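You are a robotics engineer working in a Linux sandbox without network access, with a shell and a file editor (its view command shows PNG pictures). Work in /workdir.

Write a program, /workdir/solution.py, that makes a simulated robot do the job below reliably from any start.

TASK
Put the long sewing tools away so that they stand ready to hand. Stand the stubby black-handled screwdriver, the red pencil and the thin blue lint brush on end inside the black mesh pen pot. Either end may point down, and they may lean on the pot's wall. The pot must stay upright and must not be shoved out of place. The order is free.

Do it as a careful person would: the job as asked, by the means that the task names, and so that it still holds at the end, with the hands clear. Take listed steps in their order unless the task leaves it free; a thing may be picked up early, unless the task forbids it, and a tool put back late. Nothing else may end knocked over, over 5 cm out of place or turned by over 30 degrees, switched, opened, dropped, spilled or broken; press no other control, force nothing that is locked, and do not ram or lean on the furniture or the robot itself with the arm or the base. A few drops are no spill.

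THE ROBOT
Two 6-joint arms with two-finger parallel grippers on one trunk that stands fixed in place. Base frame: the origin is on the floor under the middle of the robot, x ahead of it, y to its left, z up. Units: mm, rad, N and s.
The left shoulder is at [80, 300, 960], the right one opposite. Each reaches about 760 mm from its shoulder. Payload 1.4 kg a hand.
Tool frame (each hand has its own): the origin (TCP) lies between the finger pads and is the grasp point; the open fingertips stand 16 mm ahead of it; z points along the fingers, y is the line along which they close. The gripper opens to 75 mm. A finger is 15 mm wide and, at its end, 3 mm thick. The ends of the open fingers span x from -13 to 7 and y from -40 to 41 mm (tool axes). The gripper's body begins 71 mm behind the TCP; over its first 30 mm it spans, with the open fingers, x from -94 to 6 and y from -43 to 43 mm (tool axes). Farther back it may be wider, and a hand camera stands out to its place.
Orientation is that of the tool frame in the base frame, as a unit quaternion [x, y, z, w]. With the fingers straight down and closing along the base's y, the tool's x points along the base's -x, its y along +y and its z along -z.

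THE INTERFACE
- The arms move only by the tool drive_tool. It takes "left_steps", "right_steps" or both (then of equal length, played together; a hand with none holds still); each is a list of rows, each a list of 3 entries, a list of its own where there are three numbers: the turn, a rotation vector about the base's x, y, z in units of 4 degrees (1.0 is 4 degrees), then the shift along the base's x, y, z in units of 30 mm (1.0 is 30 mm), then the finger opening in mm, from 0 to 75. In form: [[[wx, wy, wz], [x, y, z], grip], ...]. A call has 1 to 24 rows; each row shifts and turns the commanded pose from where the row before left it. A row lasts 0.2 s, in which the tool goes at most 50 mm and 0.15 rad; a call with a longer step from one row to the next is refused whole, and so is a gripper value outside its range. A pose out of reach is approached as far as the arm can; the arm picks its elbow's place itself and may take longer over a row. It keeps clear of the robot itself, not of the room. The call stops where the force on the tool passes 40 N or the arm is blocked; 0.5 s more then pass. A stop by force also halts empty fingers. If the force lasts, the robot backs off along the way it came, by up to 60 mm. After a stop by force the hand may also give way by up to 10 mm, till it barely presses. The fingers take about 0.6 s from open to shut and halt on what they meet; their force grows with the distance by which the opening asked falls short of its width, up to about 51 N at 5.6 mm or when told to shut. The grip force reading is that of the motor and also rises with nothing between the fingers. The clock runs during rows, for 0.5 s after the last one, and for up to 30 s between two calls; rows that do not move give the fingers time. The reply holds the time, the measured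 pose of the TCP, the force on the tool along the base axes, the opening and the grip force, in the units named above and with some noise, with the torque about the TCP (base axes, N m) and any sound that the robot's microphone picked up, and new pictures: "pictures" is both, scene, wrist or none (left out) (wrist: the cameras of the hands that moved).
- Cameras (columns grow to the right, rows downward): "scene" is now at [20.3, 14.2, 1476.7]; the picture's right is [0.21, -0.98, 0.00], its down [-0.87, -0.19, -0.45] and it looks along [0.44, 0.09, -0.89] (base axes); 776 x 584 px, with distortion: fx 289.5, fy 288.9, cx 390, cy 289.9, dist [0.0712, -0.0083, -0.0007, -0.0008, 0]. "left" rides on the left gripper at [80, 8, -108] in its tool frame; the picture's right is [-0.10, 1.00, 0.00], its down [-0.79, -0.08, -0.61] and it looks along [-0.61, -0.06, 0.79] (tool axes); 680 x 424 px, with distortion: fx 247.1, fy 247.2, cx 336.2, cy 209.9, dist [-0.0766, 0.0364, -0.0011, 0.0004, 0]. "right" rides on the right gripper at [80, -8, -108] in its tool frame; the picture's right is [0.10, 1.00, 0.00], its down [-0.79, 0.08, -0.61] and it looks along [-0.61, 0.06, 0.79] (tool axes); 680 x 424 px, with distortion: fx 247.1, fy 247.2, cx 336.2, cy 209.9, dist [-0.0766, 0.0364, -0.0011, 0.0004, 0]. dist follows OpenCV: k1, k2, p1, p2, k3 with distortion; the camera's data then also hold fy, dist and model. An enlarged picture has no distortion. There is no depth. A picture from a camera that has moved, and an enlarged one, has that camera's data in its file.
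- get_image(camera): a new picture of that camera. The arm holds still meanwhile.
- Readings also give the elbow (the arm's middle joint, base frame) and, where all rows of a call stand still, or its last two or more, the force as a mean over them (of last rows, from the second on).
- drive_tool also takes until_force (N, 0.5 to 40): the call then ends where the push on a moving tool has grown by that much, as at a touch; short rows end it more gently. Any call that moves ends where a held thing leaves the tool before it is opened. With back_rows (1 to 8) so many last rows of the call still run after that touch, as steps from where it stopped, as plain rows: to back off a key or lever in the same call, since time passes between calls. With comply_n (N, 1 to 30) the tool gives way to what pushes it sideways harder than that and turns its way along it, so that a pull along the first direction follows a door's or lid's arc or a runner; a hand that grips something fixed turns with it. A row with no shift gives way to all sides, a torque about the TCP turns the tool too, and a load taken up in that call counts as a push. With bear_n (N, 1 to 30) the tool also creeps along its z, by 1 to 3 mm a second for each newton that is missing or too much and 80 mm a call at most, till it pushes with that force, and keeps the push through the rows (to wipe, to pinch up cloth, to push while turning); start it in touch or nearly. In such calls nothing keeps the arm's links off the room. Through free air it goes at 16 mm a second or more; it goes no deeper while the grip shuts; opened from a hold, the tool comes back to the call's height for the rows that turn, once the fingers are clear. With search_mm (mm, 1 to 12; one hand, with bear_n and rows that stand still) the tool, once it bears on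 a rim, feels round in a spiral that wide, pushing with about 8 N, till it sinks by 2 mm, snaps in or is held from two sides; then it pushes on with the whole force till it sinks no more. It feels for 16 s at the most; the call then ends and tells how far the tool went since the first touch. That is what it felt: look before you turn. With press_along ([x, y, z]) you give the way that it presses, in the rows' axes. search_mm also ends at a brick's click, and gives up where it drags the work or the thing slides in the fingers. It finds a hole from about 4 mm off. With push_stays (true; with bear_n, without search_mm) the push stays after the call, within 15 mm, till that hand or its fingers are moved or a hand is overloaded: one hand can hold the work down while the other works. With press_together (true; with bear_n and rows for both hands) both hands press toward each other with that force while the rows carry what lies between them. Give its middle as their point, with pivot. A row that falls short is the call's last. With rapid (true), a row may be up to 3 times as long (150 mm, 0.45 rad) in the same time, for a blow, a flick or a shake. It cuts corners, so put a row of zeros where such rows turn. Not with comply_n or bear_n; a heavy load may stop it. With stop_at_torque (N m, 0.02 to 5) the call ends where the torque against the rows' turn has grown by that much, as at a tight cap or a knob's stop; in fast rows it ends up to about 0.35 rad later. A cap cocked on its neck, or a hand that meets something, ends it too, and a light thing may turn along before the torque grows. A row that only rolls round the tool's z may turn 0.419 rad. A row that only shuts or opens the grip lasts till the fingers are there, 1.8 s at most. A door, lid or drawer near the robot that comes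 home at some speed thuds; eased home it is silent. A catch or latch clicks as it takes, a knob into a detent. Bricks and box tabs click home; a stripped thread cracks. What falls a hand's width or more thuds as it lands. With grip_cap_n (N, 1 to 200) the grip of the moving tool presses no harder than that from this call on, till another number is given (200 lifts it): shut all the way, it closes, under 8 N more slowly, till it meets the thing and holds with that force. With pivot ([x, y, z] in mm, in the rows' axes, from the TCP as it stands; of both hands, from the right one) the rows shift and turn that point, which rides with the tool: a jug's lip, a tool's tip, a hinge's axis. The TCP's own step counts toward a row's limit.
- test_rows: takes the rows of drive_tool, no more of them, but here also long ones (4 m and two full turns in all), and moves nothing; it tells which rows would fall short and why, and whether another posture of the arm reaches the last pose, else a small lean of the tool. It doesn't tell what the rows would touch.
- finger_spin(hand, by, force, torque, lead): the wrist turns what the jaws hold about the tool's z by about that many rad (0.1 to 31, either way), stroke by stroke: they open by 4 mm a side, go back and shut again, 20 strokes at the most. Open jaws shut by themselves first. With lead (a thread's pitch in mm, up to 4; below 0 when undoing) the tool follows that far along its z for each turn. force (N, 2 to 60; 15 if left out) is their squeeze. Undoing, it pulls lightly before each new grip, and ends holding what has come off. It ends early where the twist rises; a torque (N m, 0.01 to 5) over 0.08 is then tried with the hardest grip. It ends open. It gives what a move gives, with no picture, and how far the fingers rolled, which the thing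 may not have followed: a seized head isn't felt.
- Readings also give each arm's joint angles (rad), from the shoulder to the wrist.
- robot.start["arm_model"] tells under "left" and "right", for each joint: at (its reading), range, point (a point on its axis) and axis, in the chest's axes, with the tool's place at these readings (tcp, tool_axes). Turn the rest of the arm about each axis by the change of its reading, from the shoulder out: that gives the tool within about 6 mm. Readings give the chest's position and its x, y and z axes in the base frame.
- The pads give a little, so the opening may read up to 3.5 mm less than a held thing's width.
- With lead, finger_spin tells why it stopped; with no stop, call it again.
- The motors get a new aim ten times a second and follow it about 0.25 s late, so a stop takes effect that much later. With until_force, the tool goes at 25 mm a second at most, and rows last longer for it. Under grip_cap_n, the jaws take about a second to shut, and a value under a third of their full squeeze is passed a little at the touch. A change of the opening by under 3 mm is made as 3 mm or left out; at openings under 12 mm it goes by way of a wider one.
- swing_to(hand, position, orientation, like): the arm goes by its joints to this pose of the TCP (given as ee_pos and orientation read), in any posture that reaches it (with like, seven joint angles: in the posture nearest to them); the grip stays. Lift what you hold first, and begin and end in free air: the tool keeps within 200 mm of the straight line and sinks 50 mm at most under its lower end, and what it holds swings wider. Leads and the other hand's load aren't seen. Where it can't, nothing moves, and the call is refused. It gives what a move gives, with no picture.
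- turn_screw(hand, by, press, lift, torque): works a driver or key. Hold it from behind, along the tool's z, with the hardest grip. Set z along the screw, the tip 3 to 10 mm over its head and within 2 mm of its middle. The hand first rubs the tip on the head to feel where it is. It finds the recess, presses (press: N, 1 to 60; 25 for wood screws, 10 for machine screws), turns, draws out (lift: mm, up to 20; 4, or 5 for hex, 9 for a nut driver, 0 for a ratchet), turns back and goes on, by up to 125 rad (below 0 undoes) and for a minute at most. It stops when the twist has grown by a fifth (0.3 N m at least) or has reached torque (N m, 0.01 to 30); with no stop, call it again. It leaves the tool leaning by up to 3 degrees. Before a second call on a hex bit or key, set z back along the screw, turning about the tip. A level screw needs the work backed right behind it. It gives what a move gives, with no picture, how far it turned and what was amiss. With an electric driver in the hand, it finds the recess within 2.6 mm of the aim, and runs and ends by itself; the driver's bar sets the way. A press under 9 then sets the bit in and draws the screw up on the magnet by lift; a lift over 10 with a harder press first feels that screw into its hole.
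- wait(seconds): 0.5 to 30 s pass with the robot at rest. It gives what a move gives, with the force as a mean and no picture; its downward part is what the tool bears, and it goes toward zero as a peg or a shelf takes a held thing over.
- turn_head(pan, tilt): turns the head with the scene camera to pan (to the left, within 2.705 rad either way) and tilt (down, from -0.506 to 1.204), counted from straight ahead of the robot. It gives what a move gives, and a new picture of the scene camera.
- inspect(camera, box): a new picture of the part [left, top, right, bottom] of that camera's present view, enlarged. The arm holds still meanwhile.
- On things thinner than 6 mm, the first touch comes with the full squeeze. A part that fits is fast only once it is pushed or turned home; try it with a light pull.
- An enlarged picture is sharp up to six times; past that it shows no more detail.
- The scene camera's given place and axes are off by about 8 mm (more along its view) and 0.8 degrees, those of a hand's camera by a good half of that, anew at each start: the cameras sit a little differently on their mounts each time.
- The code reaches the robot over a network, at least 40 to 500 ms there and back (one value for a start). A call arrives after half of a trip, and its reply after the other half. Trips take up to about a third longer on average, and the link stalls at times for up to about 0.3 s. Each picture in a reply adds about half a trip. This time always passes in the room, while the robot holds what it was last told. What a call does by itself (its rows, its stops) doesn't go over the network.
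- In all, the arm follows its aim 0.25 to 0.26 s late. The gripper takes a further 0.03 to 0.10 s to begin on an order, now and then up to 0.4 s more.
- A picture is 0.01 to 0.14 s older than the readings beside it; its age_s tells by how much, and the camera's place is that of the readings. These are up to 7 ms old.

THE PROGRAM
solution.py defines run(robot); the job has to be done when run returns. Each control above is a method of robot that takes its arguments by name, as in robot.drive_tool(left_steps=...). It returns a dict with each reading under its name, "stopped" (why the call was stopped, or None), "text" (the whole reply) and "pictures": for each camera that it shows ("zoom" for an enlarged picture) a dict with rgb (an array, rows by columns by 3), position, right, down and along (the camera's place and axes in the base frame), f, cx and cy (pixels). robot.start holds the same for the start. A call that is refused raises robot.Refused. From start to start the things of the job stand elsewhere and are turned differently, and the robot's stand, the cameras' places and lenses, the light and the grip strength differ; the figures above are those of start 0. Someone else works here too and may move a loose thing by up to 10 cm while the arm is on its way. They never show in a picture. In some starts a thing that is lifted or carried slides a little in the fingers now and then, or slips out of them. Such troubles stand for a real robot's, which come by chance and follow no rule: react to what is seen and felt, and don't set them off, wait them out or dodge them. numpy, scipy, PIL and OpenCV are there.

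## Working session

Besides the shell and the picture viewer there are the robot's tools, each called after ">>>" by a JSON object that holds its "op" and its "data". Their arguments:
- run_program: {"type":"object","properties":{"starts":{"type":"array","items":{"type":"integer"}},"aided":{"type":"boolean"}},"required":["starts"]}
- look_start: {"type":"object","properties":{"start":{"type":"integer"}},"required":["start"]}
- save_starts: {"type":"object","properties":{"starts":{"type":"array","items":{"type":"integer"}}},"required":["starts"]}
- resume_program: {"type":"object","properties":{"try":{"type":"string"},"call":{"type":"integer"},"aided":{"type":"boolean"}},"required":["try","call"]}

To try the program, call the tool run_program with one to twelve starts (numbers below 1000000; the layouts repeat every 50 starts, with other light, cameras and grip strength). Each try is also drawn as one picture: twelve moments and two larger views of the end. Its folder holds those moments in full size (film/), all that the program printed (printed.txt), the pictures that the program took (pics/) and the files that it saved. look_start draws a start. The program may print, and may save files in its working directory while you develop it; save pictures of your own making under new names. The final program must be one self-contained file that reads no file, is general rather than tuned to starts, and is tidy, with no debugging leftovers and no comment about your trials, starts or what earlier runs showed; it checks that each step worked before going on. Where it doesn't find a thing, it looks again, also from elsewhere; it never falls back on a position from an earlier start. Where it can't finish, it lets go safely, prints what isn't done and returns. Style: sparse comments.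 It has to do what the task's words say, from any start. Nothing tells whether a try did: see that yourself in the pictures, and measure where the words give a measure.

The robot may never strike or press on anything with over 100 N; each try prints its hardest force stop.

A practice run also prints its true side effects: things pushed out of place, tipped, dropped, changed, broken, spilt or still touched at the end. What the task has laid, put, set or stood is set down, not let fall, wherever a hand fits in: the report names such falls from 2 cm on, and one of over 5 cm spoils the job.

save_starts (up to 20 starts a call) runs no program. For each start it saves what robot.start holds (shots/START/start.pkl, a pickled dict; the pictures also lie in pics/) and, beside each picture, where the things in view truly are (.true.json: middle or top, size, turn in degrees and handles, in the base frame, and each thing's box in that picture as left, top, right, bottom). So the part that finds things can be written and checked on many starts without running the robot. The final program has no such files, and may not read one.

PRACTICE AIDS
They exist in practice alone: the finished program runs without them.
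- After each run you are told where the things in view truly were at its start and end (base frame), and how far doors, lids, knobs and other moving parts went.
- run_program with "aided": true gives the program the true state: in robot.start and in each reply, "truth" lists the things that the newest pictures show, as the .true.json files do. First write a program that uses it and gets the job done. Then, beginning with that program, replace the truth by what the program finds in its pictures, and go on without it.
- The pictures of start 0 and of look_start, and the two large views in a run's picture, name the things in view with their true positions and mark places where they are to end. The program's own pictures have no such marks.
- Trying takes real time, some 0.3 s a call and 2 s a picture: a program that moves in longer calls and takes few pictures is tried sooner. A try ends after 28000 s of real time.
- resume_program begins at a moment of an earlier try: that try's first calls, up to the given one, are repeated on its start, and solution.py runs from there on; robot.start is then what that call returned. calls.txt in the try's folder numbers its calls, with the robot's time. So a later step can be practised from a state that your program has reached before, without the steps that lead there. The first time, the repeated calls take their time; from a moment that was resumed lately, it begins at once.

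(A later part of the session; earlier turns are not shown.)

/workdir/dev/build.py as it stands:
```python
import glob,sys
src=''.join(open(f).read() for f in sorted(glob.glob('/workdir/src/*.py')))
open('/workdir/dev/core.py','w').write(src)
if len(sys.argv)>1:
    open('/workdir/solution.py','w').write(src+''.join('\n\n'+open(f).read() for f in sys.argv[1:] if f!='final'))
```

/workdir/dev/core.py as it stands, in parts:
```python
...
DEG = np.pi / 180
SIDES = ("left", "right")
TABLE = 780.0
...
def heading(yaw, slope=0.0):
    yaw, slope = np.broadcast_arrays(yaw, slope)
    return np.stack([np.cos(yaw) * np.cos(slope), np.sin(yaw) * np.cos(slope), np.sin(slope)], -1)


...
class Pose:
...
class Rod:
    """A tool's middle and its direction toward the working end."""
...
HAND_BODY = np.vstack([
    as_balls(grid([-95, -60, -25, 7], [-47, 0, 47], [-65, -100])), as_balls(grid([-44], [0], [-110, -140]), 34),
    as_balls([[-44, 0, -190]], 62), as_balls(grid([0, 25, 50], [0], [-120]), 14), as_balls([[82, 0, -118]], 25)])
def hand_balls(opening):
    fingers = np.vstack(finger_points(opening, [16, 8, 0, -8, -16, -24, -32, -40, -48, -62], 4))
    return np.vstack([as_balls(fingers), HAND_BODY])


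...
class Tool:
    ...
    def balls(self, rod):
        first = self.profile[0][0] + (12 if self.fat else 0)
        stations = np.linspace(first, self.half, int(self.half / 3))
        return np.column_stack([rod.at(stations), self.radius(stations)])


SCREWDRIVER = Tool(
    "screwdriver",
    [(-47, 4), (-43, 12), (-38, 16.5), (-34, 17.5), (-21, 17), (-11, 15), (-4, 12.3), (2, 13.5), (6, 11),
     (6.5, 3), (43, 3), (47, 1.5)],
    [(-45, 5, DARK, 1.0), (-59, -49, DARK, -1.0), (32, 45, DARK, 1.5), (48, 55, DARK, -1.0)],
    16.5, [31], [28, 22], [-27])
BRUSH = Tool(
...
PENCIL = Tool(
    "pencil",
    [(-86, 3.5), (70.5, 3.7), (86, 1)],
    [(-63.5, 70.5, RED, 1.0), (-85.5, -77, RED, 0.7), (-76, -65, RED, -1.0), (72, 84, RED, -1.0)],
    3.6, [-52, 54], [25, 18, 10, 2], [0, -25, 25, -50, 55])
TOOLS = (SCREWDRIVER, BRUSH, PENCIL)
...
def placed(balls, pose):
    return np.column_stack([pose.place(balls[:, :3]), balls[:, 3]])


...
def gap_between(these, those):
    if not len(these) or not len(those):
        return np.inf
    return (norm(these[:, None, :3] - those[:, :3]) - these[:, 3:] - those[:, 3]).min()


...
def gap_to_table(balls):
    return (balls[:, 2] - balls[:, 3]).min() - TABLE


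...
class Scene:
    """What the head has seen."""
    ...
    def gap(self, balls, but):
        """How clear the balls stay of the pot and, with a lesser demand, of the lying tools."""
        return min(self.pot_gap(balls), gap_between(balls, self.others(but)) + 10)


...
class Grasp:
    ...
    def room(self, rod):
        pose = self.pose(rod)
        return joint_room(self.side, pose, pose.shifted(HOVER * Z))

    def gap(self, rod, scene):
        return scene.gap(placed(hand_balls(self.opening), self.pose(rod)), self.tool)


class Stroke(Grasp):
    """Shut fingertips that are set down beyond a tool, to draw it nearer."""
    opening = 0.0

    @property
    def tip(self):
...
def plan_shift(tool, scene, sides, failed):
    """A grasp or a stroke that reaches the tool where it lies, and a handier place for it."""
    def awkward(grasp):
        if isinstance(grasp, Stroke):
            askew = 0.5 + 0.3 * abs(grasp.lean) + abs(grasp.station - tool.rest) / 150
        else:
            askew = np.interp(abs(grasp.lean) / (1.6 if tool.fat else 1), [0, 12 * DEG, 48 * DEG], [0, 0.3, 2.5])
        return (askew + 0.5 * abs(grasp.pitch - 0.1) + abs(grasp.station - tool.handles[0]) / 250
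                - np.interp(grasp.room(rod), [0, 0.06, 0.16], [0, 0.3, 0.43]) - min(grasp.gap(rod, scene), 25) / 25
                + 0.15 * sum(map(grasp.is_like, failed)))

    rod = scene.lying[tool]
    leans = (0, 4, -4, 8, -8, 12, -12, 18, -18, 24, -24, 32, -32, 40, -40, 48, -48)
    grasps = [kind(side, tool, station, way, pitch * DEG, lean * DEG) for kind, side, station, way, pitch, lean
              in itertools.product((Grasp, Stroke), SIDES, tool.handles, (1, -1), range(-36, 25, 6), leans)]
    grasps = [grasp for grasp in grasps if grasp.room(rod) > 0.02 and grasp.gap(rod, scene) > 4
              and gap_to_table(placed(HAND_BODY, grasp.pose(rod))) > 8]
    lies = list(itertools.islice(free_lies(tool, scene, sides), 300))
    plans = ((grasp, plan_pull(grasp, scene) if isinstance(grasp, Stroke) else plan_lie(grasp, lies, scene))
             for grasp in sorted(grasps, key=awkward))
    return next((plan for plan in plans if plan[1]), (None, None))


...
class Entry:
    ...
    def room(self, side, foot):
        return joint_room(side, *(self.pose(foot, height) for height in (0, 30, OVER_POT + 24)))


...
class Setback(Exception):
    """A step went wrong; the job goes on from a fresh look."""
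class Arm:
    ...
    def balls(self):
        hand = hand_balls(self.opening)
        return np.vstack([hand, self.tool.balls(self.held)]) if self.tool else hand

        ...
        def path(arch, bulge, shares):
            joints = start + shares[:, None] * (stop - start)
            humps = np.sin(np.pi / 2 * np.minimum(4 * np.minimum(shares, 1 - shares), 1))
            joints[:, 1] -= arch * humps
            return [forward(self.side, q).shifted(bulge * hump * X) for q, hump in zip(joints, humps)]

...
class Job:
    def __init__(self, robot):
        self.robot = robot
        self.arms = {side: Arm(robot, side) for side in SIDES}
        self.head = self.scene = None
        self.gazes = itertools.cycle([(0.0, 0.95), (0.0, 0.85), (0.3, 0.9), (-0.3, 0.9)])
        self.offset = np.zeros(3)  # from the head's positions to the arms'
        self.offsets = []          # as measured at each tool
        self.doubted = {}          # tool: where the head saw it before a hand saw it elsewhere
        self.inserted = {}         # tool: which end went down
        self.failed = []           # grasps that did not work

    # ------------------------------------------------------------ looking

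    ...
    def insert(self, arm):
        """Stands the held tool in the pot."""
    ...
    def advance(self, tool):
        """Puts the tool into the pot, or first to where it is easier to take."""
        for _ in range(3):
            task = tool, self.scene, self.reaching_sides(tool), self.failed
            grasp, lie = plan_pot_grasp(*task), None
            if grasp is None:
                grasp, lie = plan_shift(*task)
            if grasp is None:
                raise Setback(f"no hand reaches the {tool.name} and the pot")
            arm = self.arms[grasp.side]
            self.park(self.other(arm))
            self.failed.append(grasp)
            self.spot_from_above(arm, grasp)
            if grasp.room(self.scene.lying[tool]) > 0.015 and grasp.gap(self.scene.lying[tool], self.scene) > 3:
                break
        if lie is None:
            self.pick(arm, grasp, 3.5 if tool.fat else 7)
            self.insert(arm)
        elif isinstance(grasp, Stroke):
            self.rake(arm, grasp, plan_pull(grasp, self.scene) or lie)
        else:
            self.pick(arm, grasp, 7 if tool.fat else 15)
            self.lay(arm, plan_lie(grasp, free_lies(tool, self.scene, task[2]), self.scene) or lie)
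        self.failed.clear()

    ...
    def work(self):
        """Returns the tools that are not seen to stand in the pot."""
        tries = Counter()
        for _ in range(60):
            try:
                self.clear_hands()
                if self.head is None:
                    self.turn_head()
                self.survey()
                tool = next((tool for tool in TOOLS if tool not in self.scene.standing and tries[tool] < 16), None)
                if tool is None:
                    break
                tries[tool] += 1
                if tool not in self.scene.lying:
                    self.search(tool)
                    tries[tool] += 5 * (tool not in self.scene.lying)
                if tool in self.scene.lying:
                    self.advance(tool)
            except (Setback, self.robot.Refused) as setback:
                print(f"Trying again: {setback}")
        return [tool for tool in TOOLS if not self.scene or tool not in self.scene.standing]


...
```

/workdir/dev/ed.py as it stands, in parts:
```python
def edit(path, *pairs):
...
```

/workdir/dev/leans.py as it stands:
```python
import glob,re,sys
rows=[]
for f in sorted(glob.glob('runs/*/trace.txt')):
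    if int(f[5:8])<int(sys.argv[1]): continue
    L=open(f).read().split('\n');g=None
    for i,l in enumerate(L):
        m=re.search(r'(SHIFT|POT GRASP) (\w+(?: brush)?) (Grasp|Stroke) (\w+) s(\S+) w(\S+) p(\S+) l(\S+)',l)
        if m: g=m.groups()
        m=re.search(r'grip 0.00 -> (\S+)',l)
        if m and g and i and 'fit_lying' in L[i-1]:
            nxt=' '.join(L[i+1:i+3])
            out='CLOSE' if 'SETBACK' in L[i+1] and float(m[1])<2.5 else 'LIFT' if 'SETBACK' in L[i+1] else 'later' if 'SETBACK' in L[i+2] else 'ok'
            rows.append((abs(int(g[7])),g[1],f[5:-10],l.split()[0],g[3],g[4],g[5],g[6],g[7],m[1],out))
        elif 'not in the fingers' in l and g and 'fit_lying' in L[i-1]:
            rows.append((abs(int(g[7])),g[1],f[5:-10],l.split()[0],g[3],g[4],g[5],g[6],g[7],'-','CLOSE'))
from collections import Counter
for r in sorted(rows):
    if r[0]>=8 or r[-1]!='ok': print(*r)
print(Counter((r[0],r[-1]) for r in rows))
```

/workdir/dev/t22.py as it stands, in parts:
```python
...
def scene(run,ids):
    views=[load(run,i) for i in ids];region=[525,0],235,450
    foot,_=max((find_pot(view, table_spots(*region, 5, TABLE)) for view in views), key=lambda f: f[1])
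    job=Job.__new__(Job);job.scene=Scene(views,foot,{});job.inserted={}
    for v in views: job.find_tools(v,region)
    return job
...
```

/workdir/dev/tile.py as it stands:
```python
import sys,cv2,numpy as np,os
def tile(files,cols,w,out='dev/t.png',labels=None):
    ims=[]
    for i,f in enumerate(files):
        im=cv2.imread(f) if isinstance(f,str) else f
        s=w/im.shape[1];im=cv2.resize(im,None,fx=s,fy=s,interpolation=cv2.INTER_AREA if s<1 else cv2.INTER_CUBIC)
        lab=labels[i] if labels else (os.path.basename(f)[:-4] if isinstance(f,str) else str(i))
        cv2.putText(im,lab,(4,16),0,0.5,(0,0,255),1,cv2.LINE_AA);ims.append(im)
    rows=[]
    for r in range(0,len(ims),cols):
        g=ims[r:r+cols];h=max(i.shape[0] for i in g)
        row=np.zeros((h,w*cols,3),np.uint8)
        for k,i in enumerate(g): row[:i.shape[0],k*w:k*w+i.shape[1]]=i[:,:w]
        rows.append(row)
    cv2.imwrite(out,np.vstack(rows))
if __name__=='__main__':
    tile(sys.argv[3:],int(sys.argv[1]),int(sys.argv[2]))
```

```bash
cd /workdir; cat > dev/pitches.py <<'E'
import re,sys
src=open('dev/leans.py').read().split('from collections')[0]
sys.argv=['',sys.argv[1]];exec(src)
from collections import Counter,defaultdict
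D=defaultdict(Counter);E=defaultdict(Counter)
for r in rows:
    if r[1]=='screwdriver' and r[5]=='-27': D[(int(r[7]),r[6])][r[-1]]+=1;E[r[0]][r[-1]]+=1
for k in sorted(D): print(k,dict(D[k]))
print({k:dict(v) for k,v in sorted(E.items())})
for r in rows:
    if r[1]=='screwdriver' and r[-1]=='CLOSE': print(*r)
E
python3 dev/pitches.py 12; grep -h "SHIFT screwdriver Stroke" runs/*/trace.txt | head; sed -n 7,16p runs/045_start43/trace.txt | cut -c1-250; python3 dev/tile.py 2 700 runs/045_start43/v05.jpg runs/045_start43/v06.jpg
```

```text
(-36, '-1') {'CLOSE': 1}
(-36, '1') {'ok': 4}
(-30, '-1') {'ok': 1}
(-30, '1') {'ok': 2}
(-24, '-1') {'ok': 1}
(-24, '1') {'ok': 1}
(-18, '-1') {'ok': 2}
(-18, '1') {'later': 2, 'ok': 2}
(-12, '-1') {'ok': 1}
(-6, '-1') {'ok': 7}
(-6, '1') {'ok': 8}
(0, '-1') {'ok': 3}
(0, '1') {'ok': 2}
(6, '-1') {'ok': 12}
(6, '1') {'ok': 12}
{0: {'ok': 49, 'later': 2, 'CLOSE': 1}, 4: {'ok': 1}, 12: {'ok': 4}, 18: {'ok': 3}, 24: {'ok': 1}}
0 screwdriver 045_start43 [30] right -27 -1 -36 0 0.00 CLOSE
[7] SHIFT screwdriver Stroke right s-27 w-1 p6 l48 ([558.2109450290155, -131.44951271070562], 121, np.float64(0.18), 40)
[9] SHIFT screwdriver Stroke right s-27 w-1 p6 l48 ([534.9112163867376, -137.86789359297865], 121, np.float64(0.15), 45)
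[101] SHIFT screwdriver Stroke right s-27 w-1 p6 l-48 ([532.0473880500923, -179.25632305339275], -70, np.float64(0.16), 34)
[9] SHIFT screwdriver Grasp right s-27 w-1 p-36 l0 ([512.0, -260.0], -90, np.float64(0.13), 65)
[12] mount v5 [-6.   3.3  6. ] 0.44
[12] find_lying v5 screwdriver [ 618.8 -160.5  797.2] yaw -23 tilt 84 score 26.5 q 0.74 1.00  true [638.0, -169.0, 796.0] yaw -18.0 tilt 0
[28] lower True at [ 593.9 -150.9  776.6] off [-0.1 -0.8] to 755.00 tips 776.07 F 6.40
[29] fit_lying v6 screwdriver [ 618.6 -163.4  791.8] yaw -16 tilt 89 score 3.8 q 0.52 1.00 moved [-0.2 -2.9  2.5] [-1.1 -4.7  7.2] 
[30] grip 0.00 -> 0.00
[31] SETBACK the screwdriver is not in the fingers
[32] grip 20.00 -> 20.00
[38] grip 0.00 -> 0.00
[40] find_pot v8 [499.5  91.9 780. ] 0.22
```

View /workdir/dev/t.png

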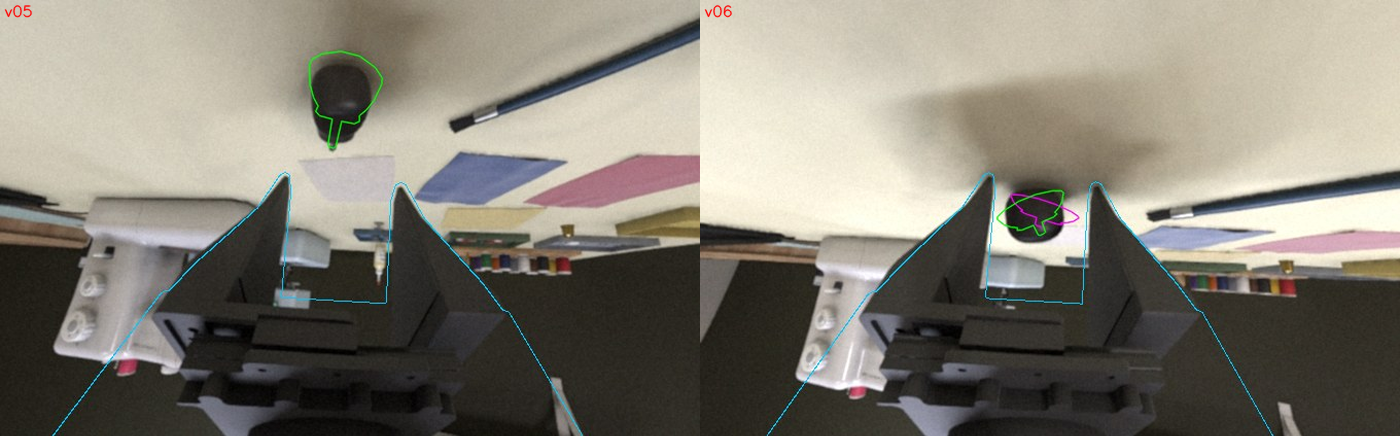

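```bash
cd /workdir; cat dev/ed.py; python3 - <<'E'
import sys; sys.path.insert(0,'dev')
from ed import edit
edit('src/a_geo.py',("    16.5, [31], [28, 22], [-27])","    16.5, [31], [28, 22], [-27, 31])"))
edit('src/c_plan.py',
("""    def gap(self, rod, scene):
        return scene.gap(placed(hand_balls(self.opening), self.pose(rod)), self.tool)
""","""    def gap(self, rod, scene):
        return scene.gap(placed(hand_balls(self.opening), self.pose(rod)), self.tool)

    def fits(self, rod):
        \"\"\"Whether only the fingertips meet the table, and the fingers shut clear of a fatter part of the tool.\"\"\"
        pose, body, hand = self.pose(rod), self.tool.balls(rod), hand_balls(self.opening)
        return (gap_to_table(placed(hand[hand[:, 2] < -45], pose)) > 8
                and gap_between(placed(hand_balls(self.width), pose), body[body[:, 3] > self.width / 2 + 4]) > 10)
"""),
("abs(grasp.lean) / (1.6 if tool.fat else 1)","abs(grasp.lean) / (1.6 if grasp.width > 20 else 1)"),
("range(-36, 25, 6), leans)]","range(-36, 31, 6), leans)]"),
("""    grasps = [grasp for grasp in grasps if grasp.room(rod) > 0.02 and grasp.gap(rod, scene) > 4
              and gap_to_table(placed(HAND_BODY, grasp.pose(rod))) > 8]
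""","""    grasps = [grasp for grasp in grasps if grasp.room(rod) > 0.02 and grasp.gap(rod, scene) > 4 and grasp.fits(rod)]
"""))
edit('src/e_job.py',
("        self.failed = []           # grasps that did not work\n","        self.failed = []           # grasps that did not work\n        self.barred = Counter()    # tool: how often no grasp was found; another tool may be in the way\n"),
("""            if grasp is None:
                raise Setback(f"no hand""","""            if grasp is None:
                self.barred[tool] += 1
                raise Setback(f"no hand"""),
("""                tool = next((tool for tool in TOOLS if tool not in self.scene.standing and tries[tool] < 16), None)
                if tool is None:
                    break
""","""                waiting = [tool for tool in TOOLS
                           if tool not in self.scene.standing and tries[tool] < 16 and self.barred[tool] < 6]
                if not waiting:
                    break
                tool = min(waiting, key=lambda tool: self.barred[tool] // 3)
"""))
E
python3 dev/build.py; cd dev; cat > t21.py <<'E'
from core import *
r=Rod(np.array([500,0,TABLE+16.5]),X)
for K in (Grasp,Stroke):
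  for tool,s in ((SCREWDRIVER,31),(SCREWDRIVER,-27),(PENCIL,0)):
    for w in (1,-1):
        print(K.__name__,tool.name,s,w,{p:max([l for l in (-1,0,4,8,12,18,24,32,40,48) if l<0 or K('right',tool,s,w,p*DEG,l*DEG).fits(r)]) for p in range(-36,31,6)})
print({p:max([l for l in (-1,0,4,8,12,18,24,32,40,48) if l<0 or gap_to_table(placed(HAND_BODY,Grasp('right',PENCIL,0,1,p*DEG,l*DEG).pose(r)))>8]) for p in range(-36,31,6)})
print({p:max([l for l in (-1,0,4,8,12,18,24,32,40,48) if l<0 or gap_to_table(placed(HAND_BODY,Stroke('right',PENCIL,0,1,p*DEG,l*DEG).pose(r)))>8]) for p in range(-36,31,6)})
E
python3 t21.py
```

```text
def edit(path, *pairs):
    s=open(path).read()
    for p in pairs:
        if len(p)==2:
            assert s.count(p[0])==1,(path,p[0],s.count(p[0])); s=s.replace(p[0],p[1])
        else:
            i=s.index(p[0]); j=s.index(p[1],i) if p[1] else len(s); s=s[:i]+p[2]+s[j:]
    open(path,'w').write(s)
Grasp screwdriver 31 1 {-36: -1, -30: -1, -24: -1, -18: -1, -12: -1, -6: -1, 0: -1, 6: -1, 12: -1, 18: -1, 24: -1, 30: -1}
Grasp screwdriver 31 -1 {-36: -1, -30: -1, -24: 48, -18: 48, -12: 48, -6: 48, 0: -1, 6: -1, 12: -1, 18: -1, 24: -1, 30: -1}
Grasp screwdriver -27 1 {-36: 48, -30: 48, -24: 48, -18: 48, -12: 48, -6: 48, 0: 48, 6: 48, 12: 48, 18: 48, 24: 32, 30: 4}
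Grasp screwdriver -27 -1 {-36: 48, -30: 48, -24: 48, -18: 48, -12: 48, -6: 48, 0: 48, 6: 48, 12: 48, 18: 48, 24: 32, 30: 4}
Grasp pencil 0 1 {-36: 48, -30: 48, -24: 48, -18: 48, -12: 48, -6: 48, 0: 48, 6: 48, 12: 48, 18: 48, 24: 32, 30: 4}
Grasp pencil 0 -1 {-36: 48, -30: 48, -24: 48, -18: 48, -12: 48, -6: 48, 0: 48, 6: 48, 12: 48, 18: 48, 24: 32, 30: 4}
Stroke screwdriver 31 1 {-36: -1, -30: -1, -24: -1, -18: -1, -12: -1, -6: -1, 0: -1, 6: -1, 12: -1, 18: -1, 24: -1, 30: -1}
Stroke screwdriver 31 -1 {-36: 48, -30: 48, -24: 48, -18: 48, -12: 48, -6: 48, 0: 48, 6: 48, 12: 40, 18: 32, 24: 24, 30: 4}
Stroke screwdriver -27 1 {-36: 48, -30: 48, -24: 48, -18: 48, -12: 48, -6: 48, 0: 48, 6: 48, 12: 40, 18: 32, 24: 24, 30: 4}
Stroke screwdriver -27 -1 {-36: 48, -30: 48, -24: 48, -18: 48, -12: 48, -6: 48, 0: 48, 6: 48, 12: 40, 18: 32, 24: 24, 30: 4}
Stroke pencil 0 1 {-36: 48, -30: 48, -24: 48, -18: 48, -12: 48, -6: 48, 0: 48, 6: 48, 12: 40, 18: 32, 24: 24, 30: 4}
Stroke pencil 0 -1 {-36: 48, -30: 48, -24: 48, -18: 48, -12: 48, -6: 48, 0: 48, 6: 48, 12: 40, 18: 32, 24: 24, 30: 4}
{-36: 48, -30: 48, -24: 48, -18: 48, -12: 48, -6: 48, 0: 48, 6: 48, 12: 48, 18: 48, 24: 48, 30: 32}
{-36: 48, -30: 48, -24: 48, -18: 48, -12: 48, -6: 48, 0: 48, 6: 48, 12: 40, 18: 32, 24: 24, 30: 18}
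```

>>> {"op": "save_starts", "data": {"starts": [40,41,42,43,44,45,46,47,48,49]}}

```text
shots/40: start.pkl, pics/000_scene.true.json, pics/000_right.true.json, pics/000_left.true.json
shots/41: start.pkl, pics/000_scene.true.json, pics/000_right.true.json, pics/000_left.true.json
shots/42: start.pkl, pics/000_scene.true.json, pics/000_right.true.json, pics/000_left.true.json
shots/43: start.pkl, pics/000_scene.true.json, pics/000_right.true.json, pics/000_left.true.json
shots/44: start.pkl, pics/000_scene.true.json, pics/000_right.true.json, pics/000_left.true.json
shots/45: start.pkl, pics/000_scene.true.json, pics/000_right.true.json, pics/000_left.true.json
shots/46: start.pkl, pics/000_scene.true.json, pics/000_right.true.json, pics/000_left.true.json
shots/47: start.pkl, pics/000_scene.true.json, pics/000_right.true.json, pics/000_left.true.json
shots/48: start.pkl, pics/000_scene.true.json, pics/000_right.true.json, pics/000_left.true.json
shots/49: start.pkl, pics/000_scene.true.json, pics/000_right.true.json, pics/000_left.true.json
```

```bash
cd /workdir; sed -i 's/self.width \/ 2 + 4\]) > 10)/self.width \/ 2 + 4]) > 4)/' src/c_plan.py; python3 dev/build.py; cd dev; python3 t21.py | head -2;  python3 t21.py | sed -n 7,8p; cd ..; mkdir -p dev7; cp dev/t19.py dev7/; cp solution_v7_final.py dev7/core.py; (python3 dev7/t19.py 0 $(seq 0 49) > dev/plan7.txt &  python3 dev/t19.py 0 $(seq 0 49) > dev/plan8.txt; wait); diff <(sed 's/ [0-9]*$//' dev/plan7.txt) <(sed 's/ [0-9]*$//' dev/plan8.txt) | grep '^[<>]' | sort -k2,2n -s
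```

```text
Grasp screwdriver 31 1 {-36: 48, -30: 48, -24: 48, -18: -1, -12: -1, -6: -1, 0: -1, 6: -1, 12: -1, 18: -1, 24: -1, 30: -1}
Grasp screwdriver 31 -1 {-36: 48, -30: 48, -24: 48, -18: 48, -12: 48, -6: 48, 0: 48, 6: 48, 12: 48, 18: 48, 24: 32, 30: 4}
Stroke screwdriver 31 1 {-36: 24, -30: 0, -24: -1, -18: -1, -12: -1, -6: -1, 0: -1, 6: -1, 12: -1, 18: -1, 24: -1, 30: -1}
Stroke screwdriver 31 -1 {-36: 48, -30: 48, -24: 48, -18: 48, -12: 48, -6: 48, 0: 48, 6: 48, 12: 40, 18: 32, 24: 24, 30: 4}
Still running in the background as job /tmp/bash_jobs.1000/6adc8e95085b (pid 32365).
```

```bash
cat /tmp/bash_jobs.1000/6adc8e95085b/stdout | tail -n +5; cat /tmp/bash_jobs.1000/6adc8e95085b/stderr
```

```text
< 49 Gr s-27 p-36 l0 r0.04 g49;  |  | Gl s0 p-12 l0 r0.14 g127; 
> 49 Gr s31 p-36 l0 r0.32 g51;  |  | Gl s0 p-12 l0 r0.14 g127; 
```

```bash
cd /workdir; ls dev | tr '\n' ' '; cat > dev/t22.py <<'E'
from core import *
import sys
class V: camera=Pose(np.array([33,0,1488.]),np.eye(3))
foot=np.array([443,52,TABLE]);edge=390
m=np.zeros((1000,1200),np.uint8);m[int(edge)-16:int(edge)+270,:1000]=1;cv2.circle(m,(int(foot[1]+600),int(foot[0])),45,0,-1)
for c,yaw in [((696,-65),-140),((705,-53),-140),((680,-65),-160),((680,-65),20),((690,-30),-120),((690,-30),60),((700,-150),180),((700,-150),0)]:
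    sc=Scene([V],foot,{},{SCREWDRIVER:Rod(np.array([*c,TABLE+16.5]),heading(yaw*DEG))})
    sc.is_bare=lambda p:m[p[...,0].astype(int),p[...,1].astype(int)+600]>0
    rod=sc.lying[SCREWDRIVER];g,lie=plan_shift(SCREWDRIVER,sc,['left'],[])
    print(c,yaw,g and f'{type(g).__name__[0]}{g.side[0]} s{g.station} w{g.way} p{g.pitch/DEG:.0f} l{g.lean/DEG:.0f} r{g.room(rod):.2f}')
E
cp dev/t22.py dev7/; python3 dev/t22.py > dev/a.txt & python3 dev7/t22.py > dev/b.txt; wait; paste dev/b.txt dev/a.txt
```

```text
align.py bench.py bench2.py build.py calls.py common.py core.py core_v2.py e1.py ed.py exp1.py exp2.py fitcam.py hook.py ik.py ins.py kin.py leans.py ls.py m0.png m1.png mk_slip.py mont.py pitches.py plan7.txt plan8.txt pot.py reach.py replay.py rv.py slide.pkl slips.py slips2.py t.png t1.py t10.py t11.py t12.py t13.py t14.py t15.py t16.py t17.py t18.py t19.py t2.png t2.py t20.py t21.py t22.py t23.py t24.py t25.py t26.py t27.py t28.py t3.py t30.py t31.py t32.py t4.py t5.py t6.py t7.py t8.py t9.py tile.py tr.py truecam.py (696, -65) -140 None	(696, -65) -140 Gr s31 w1 p-36 l32 r0.05
(705, -53) -140 None	(705, -53) -140 Gr s31 w1 p-36 l40 r0.03
(680, -65) -160 None	(680, -65) -160 None
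(680, -65) 20 Gl s-27 w-1 p-30 l48 r0.04	(680, -65) 20 Gl s-27 w-1 p-30 l48 r0.04
(690, -30) -120 None	(690, -30) -120 Gr s31 w1 p-36 l32 r0.08
(690, -30) 60 Sr s-27 w-1 p-36 l40 r0.05	(690, -30) 60 Sr s-27 w-1 p-36 l40 r0.05
(700, -150) 180 None	(700, -150) 180 Gr s31 w1 p-36 l-18 r0.04
(700, -150) 0 Sr s-27 w-1 p-36 l-48 r0.15	(700, -150) 0 Sr s-27 w-1 p-36 l-48 r0.15
```

```bash
cd /workdir; cat > dev/resume.py <<'E'
_run1 = run
def run(robot):
    if 'left' not in (robot.start.get('pictures') or {}) or 'right' not in robot.start['pictures']:
        r = robot.wait(seconds=0.5); start = dict(robot.start); start.update(r)
        start['pictures'] = {s: robot.get_image(camera=s)['pictures'][s] for s in SIDES}
        robot.start = start
    _run1(robot)
E
python3 dev/build.py dev/hook.py dev/resume.py
```

```text
(no output)
```

>>> {"op": "resume_program", "data": {"try": "044_start49", "call": 39, "aided": true}}

```text
start 49: the program ran to its end; ended at 620 s after 282 calls; force stops 0; side effects: none; picture: runs/049_start49/film.png
truly, at the start (base frame, mm): stubby screwdriver middle [585.0, -37.0, 796.0], turned -149.0 degrees; pen pot middle [443.0, 52.0, 829.0], turned -18.0 degrees; pencil middle [540.0, 258.0, 784.0], turned 173.0 degrees; lint brush middle [534.0, -282.0, 784.0], turned 69.0 degrees; marking chalk middle [724.0, 311.0, 783.0], turned -70.0 degrees; marking chalk middle [721.0, 239.0, 783.0], turned -20.0 degrees; calico swatch middle [724.0, -183.0, 780.0], its own corners [[657.0, -131.0, 781.0], [661.0, -230.0, 780.0], [790.0, -232.0, 780.0], [785.0, -134.0, 781.0]], 100% lying open; cotton swatch middle [733.0, 97.0, 780.0], its own corners [[679.0, 162.0, 780.0], [661.0, 65.0, 782.0], [786.0, 34.0,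 780.0], [804.0, 131.0, 780.0]], 100% lying open; denim swatch middle [723.0, -44.0, 781.0], its own corners [[671.0, 22.0, 781.0], [650.0, -74.0, 781.0], [774.0, -107.0, 781.0], [795.0, -11.0, 781.0]], 100% lying open
truly, at the end (base frame, mm): stubby screwdriver middle [449.0, 62.0, 831.0], turned -150.0 degrees; pen pot middle [443.0, 52.0, 829.0], turned -18.0 degrees; pencil middle [447.0, 33.0, 870.0], turned -30.0 degrees; lint brush middle [438.0, 57.0, 836.0], turned -120.0 degrees; front machine tension dial middle [858.0, -512.0, 1073.0], turned to 80.0 degrees (shut 0.0, open 200.0)
truly, parts that move: front machine threader grip turns from 0 (shut) to 10 (open) degrees: -0 at the start, -0 to -0 on the way, -0 at the end; front machine tension dial turns from 0 (shut) to 200 (open) degrees: 80 at the start, 80 to 80 on the way, 80 at the end; front machine bobbin cover slides from 0 (shut) to 32 (open) mm: 0 at the start, 0 to 0 on the way, 0 at the end; front machine needle bar slides from 0 (shut) to 32 (open) mm: 0 at the start, 0 to 0 on the way, 0 at the end; front machine stitch length dial turns from 0 (shut) to 120 (open) degrees: 40 at the start, 40 to 40 on the way, 40 at the end; front machine stitch dial turns from 0 (shut) to 180 (open) degrees: 0 at the start, 0 to 0 on the way, 0 at the end; tweezers leg turns from 0 (shut) to 3 (open) degrees: -0 at the start, -0 to -0 on the way, -0 at the end; front machine presser foot slides from 0 (shut) to 9 (open) mm: -0 at the start, -0 to -0 on the way, -0 at the end
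Trying again: the screwdriver is not in the fingers
Trying again: the pencil may have been moved
All three tools stand in the pot.
```

>>> {"op": "run_program", "data": {"starts": [49,99,149], "aided": true}}

```text
start 49: the program ran to its end; ended at 628 s after 367 calls; force stops 0; side effects: none; picture: runs/050_start49/film.png
truly, at the start (base frame, mm): stubby screwdriver middle [585.0, -37.0, 796.0], turned -149.0 degrees; pen pot middle [443.0, 52.0, 829.0], turned -18.0 degrees; pencil middle [540.0, 258.0, 784.0], turned 173.0 degrees; lint brush middle [534.0, -282.0, 784.0], turned 69.0 degrees; marking chalk middle [724.0, 311.0, 783.0], turned -70.0 degrees; marking chalk middle [721.0, 239.0, 783.0], turned -20.0 degrees; calico swatch middle [724.0, -183.0, 780.0], its own corners [[657.0, -131.0, 781.0], [661.0, -230.0, 780.0], [790.0, -232.0, 780.0], [785.0, -134.0, 781.0]], 100% lying open; cotton swatch middle [733.0, 97.0, 780.0], its own corners [[679.0, 162.0, 780.0], [661.0, 65.0, 782.0], [786.0, 34.0, 780.0], [804.0, 131.0, 780.0]], 100% lying open; denim swatch middle [723.0, -44.0, 781.0], its own corners [[671.0, 22.0, 781.0], [650.0, -74.0, 781.0], [774.0, -107.0, 781.0], [795.0, -11.0, 781.0]], 100% lying open
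truly, at the end (base frame, mm): stubby screwdriver middle [445.0, 60.0, 831.0], turned -119.0 degrees; pen pot middle [443.0, 52.0, 829.0], turned -18.0 degrees; pencil middle [425.0, 57.0, 857.0], turned 130.0 degrees; lint brush middle [430.0, 57.0, 836.0], turned -109.0 degrees
truly, parts that move: front machine take-up lever slides from 0 (shut) to 46 (open) mm: 0 at the start, 0 to 0 on the way, 0 at the end; front machine tension dial turns from 0 (shut) to 200 (open) degrees: 80 at the start, 80 to 80 on the way, 80 at the end; front machine threader grip turns from 0 (shut) to 10 (open) degrees: -0 at the start, -0 to -0 on the way, -0 at the end; front machine needle bar slides from 0 (shut) to 32 (open) mm: 0 at the start, 0 to 0 on the way, 0 at the end; tweezers leg turns from 0 (shut) to 3 (open) degrees: -0 at the start, -0 to -0 on the way, -0 at the end; front machine presser foot slides from 0 (shut) to 9 (open) mm: -0 at the start, -0 to -0 on the way, -0 at the end; front machine stitch length dial turns from 0 (shut) to 120 (open) degrees: 40 at the start, 40 to 40 on the way, 40 at the end; front machine stitch dial turns from 0 (shut) to 180 (open) degrees: 0 at the start, 0 to 0 on the way, 0 at the end
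Trying again: the fingers do not get around the screwdriver
All three tools stand in the pot.

start 99: the program ran to its end; ended at 615 s after 358 calls; force stops 0; side effects: none; picture: runs/050_start99/film.png
truly, at the start (base frame, mm): stubby screwdriver middle [585.0, -37.0, 796.0], turned -149.0 degrees; pen pot middle [443.0, 52.0, 829.0], turned -18.0 degrees; pencil middle [540.0, 258.0, 784.0], turned 173.0 degrees; lint brush middle [534.0, -282.0, 784.0], turned 69.0 degrees; marking chalk middle [724.0, 311.0, 783.0], turned -70.0 degrees; marking chalk middle [721.0, 239.0, 783.0], turned -20.0 degrees; calico swatch middle [724.0, -183.0, 780.0], its own corners [[657.0, -131.0, 781.0], [661.0, -230.0, 780.0], [790.0, -232.0, 780.0], [785.0, -134.0, 781.0]], 100% lying open; cotton swatch middle [733.0, 97.0, 780.0], its own corners [[679.0, 162.0, 780.0], [661.0, 65.0, 782.0], [786.0, 34.0, 780.0], [804.0, 131.0, 780.0]], 100% lying open; denim swatch middle [723.0, -44.0, 781.0], its own corners [[671.0, 22.0, 781.0], [650.0, -74.0, 781.0], [774.0, -107.0, 781.0], [795.0, -11.0, 781.0]], 100% lying open
truly, at the end (base frame, mm): stubby screwdriver middle [451.0, 39.0, 832.0], turned -41.0 degrees; pen pot middle [443.0, 51.0, 829.0], turned -19.0 degrees; pencil middle [445.0, 35.0, 856.0], turned -76.0 degrees; lint brush middle [446.0, 71.0, 843.0], turned -126.0 degrees
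truly, parts that move: front machine tension dial turns from 0 (shut) to 200 (open) degrees: 80 at the start, 80 to 80 on the way, 80 at the end; front machine bobbin cover slides from 0 (shut) to 32 (open) mm: 0 at the start, 0 to 0 on the way, 0 at the end; front machine stitch dial turns from 0 (shut) to 180 (open) degrees: 0 at the start, 0 to 0 on the way, 0 at the end; front machine stitch length dial turns from 0 (shut) to 120 (open) degrees: 40 at the start, 40 to 40 on the way, 40 at the end; tweezers leg turns from 0 (shut) to 3 (open) degrees: -0 at the start, -0 to -0 on the way, -0 at the end; front machine presser foot slides from 0 (shut) to 9 (open) mm: -0 at the start, -0 to -0 on the way, -0 at the end; front machine reverse lever slides from 0 (shut) to 13 (open) mm: -0 at the start, -0 to -0 on the way, -0 at the end
Trying again: the screwdriver may have been moved
Trying again: the fingers do not get around the screwdriver
All three tools stand in the pot.

start 149: the program ran to its end; ended at 569 s after 390 calls; force stops 0; side effects: none; picture: runs/050_start149/film.png
truly, at the start (base frame, mm): stubby screwdriver middle [585.0, -37.0, 796.0], turned -149.0 degrees; pen pot middle [443.0, 52.0, 829.0], turned -18.0 degrees; pencil middle [540.0, 258.0, 784.0], turned 173.0 degrees; lint brush middle [534.0, -282.0, 784.0], turned 69.0 degrees; marking chalk middle [724.0, 311.0, 783.0], turned -70.0 degrees; marking chalk middle [721.0, 239.0, 783.0], turned -20.0 degrees; calico swatch middle [724.0, -183.0, 780.0], its own corners [[657.0, -131.0, 781.0], [661.0, -230.0, 780.0], [790.0, -232.0, 780.0], [785.0, -134.0, 781.0]], 100% lying open; cotton swatch middle [733.0, 97.0, 780.0], its own corners [[679.0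, 162.0, 780.0], [661.0, 65.0, 782.0], [786.0, 34.0, 780.0], [804.0, 131.0, 780.0]], 100% lying open; denim swatch middle [723.0, -44.0, 781.0], its own corners [[671.0, 22.0, 781.0], [650.0, -74.0, 781.0], [774.0, -107.0, 781.0], [795.0, -11.0, 781.0]], 100% lying open
truly, at the end (base frame, mm): stubby screwdriver middle [446.0, 70.0, 832.0], turned 75.0 degrees; pen pot middle [443.0, 54.0, 829.0], turned -17.0 degrees; pencil middle [424.0, 50.0, 857.0], turned 154.0 degrees; lint brush middle [442.0, 55.0, 834.0], turned -121.0 degrees
truly, parts that move: front machine tension dial turns from 0 (shut) to 200 (open) degrees: 80 at the start, 80 to 80 on the way, 80 at the end; front machine bobbin cover slides from 0 (shut) to 32 (open) mm: 0 at the start, 0 to 0 on the way, 0 at the end; front machine threader grip turns from 0 (shut) to 10 (open) degrees: -0 at the start, -0 to -0 on the way, -0 at the end; front machine needle bar slides from 0 (shut) to 32 (open) mm: 0 at the start, 0 to 0 on the way, 0 at the end; front machine stitch length dial turns from 0 (shut) to 120 (open) degrees: 40 at the start, 40 to 40 on the way, 40 at the end; front machine stitch dial turns from 0 (shut) to 180 (open) degrees: 0 at the start, 0 to 0 on the way, 0 at the end; tweezers leg turns from 0 (shut) to 3 (open) degrees: -0 at the start, -0 to -0 on the way, -0 at the end; front machine presser foot slides from 0 (shut) to 9 (open) mm: -0 at the start, -0 to -0 on the way, -0 at the end
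Trying again: the screwdriver may have been moved
Trying again: the screwdriver is not between the fingers
Trying again: the screwdriver is not in the fingers
All three tools stand in the pot.
```

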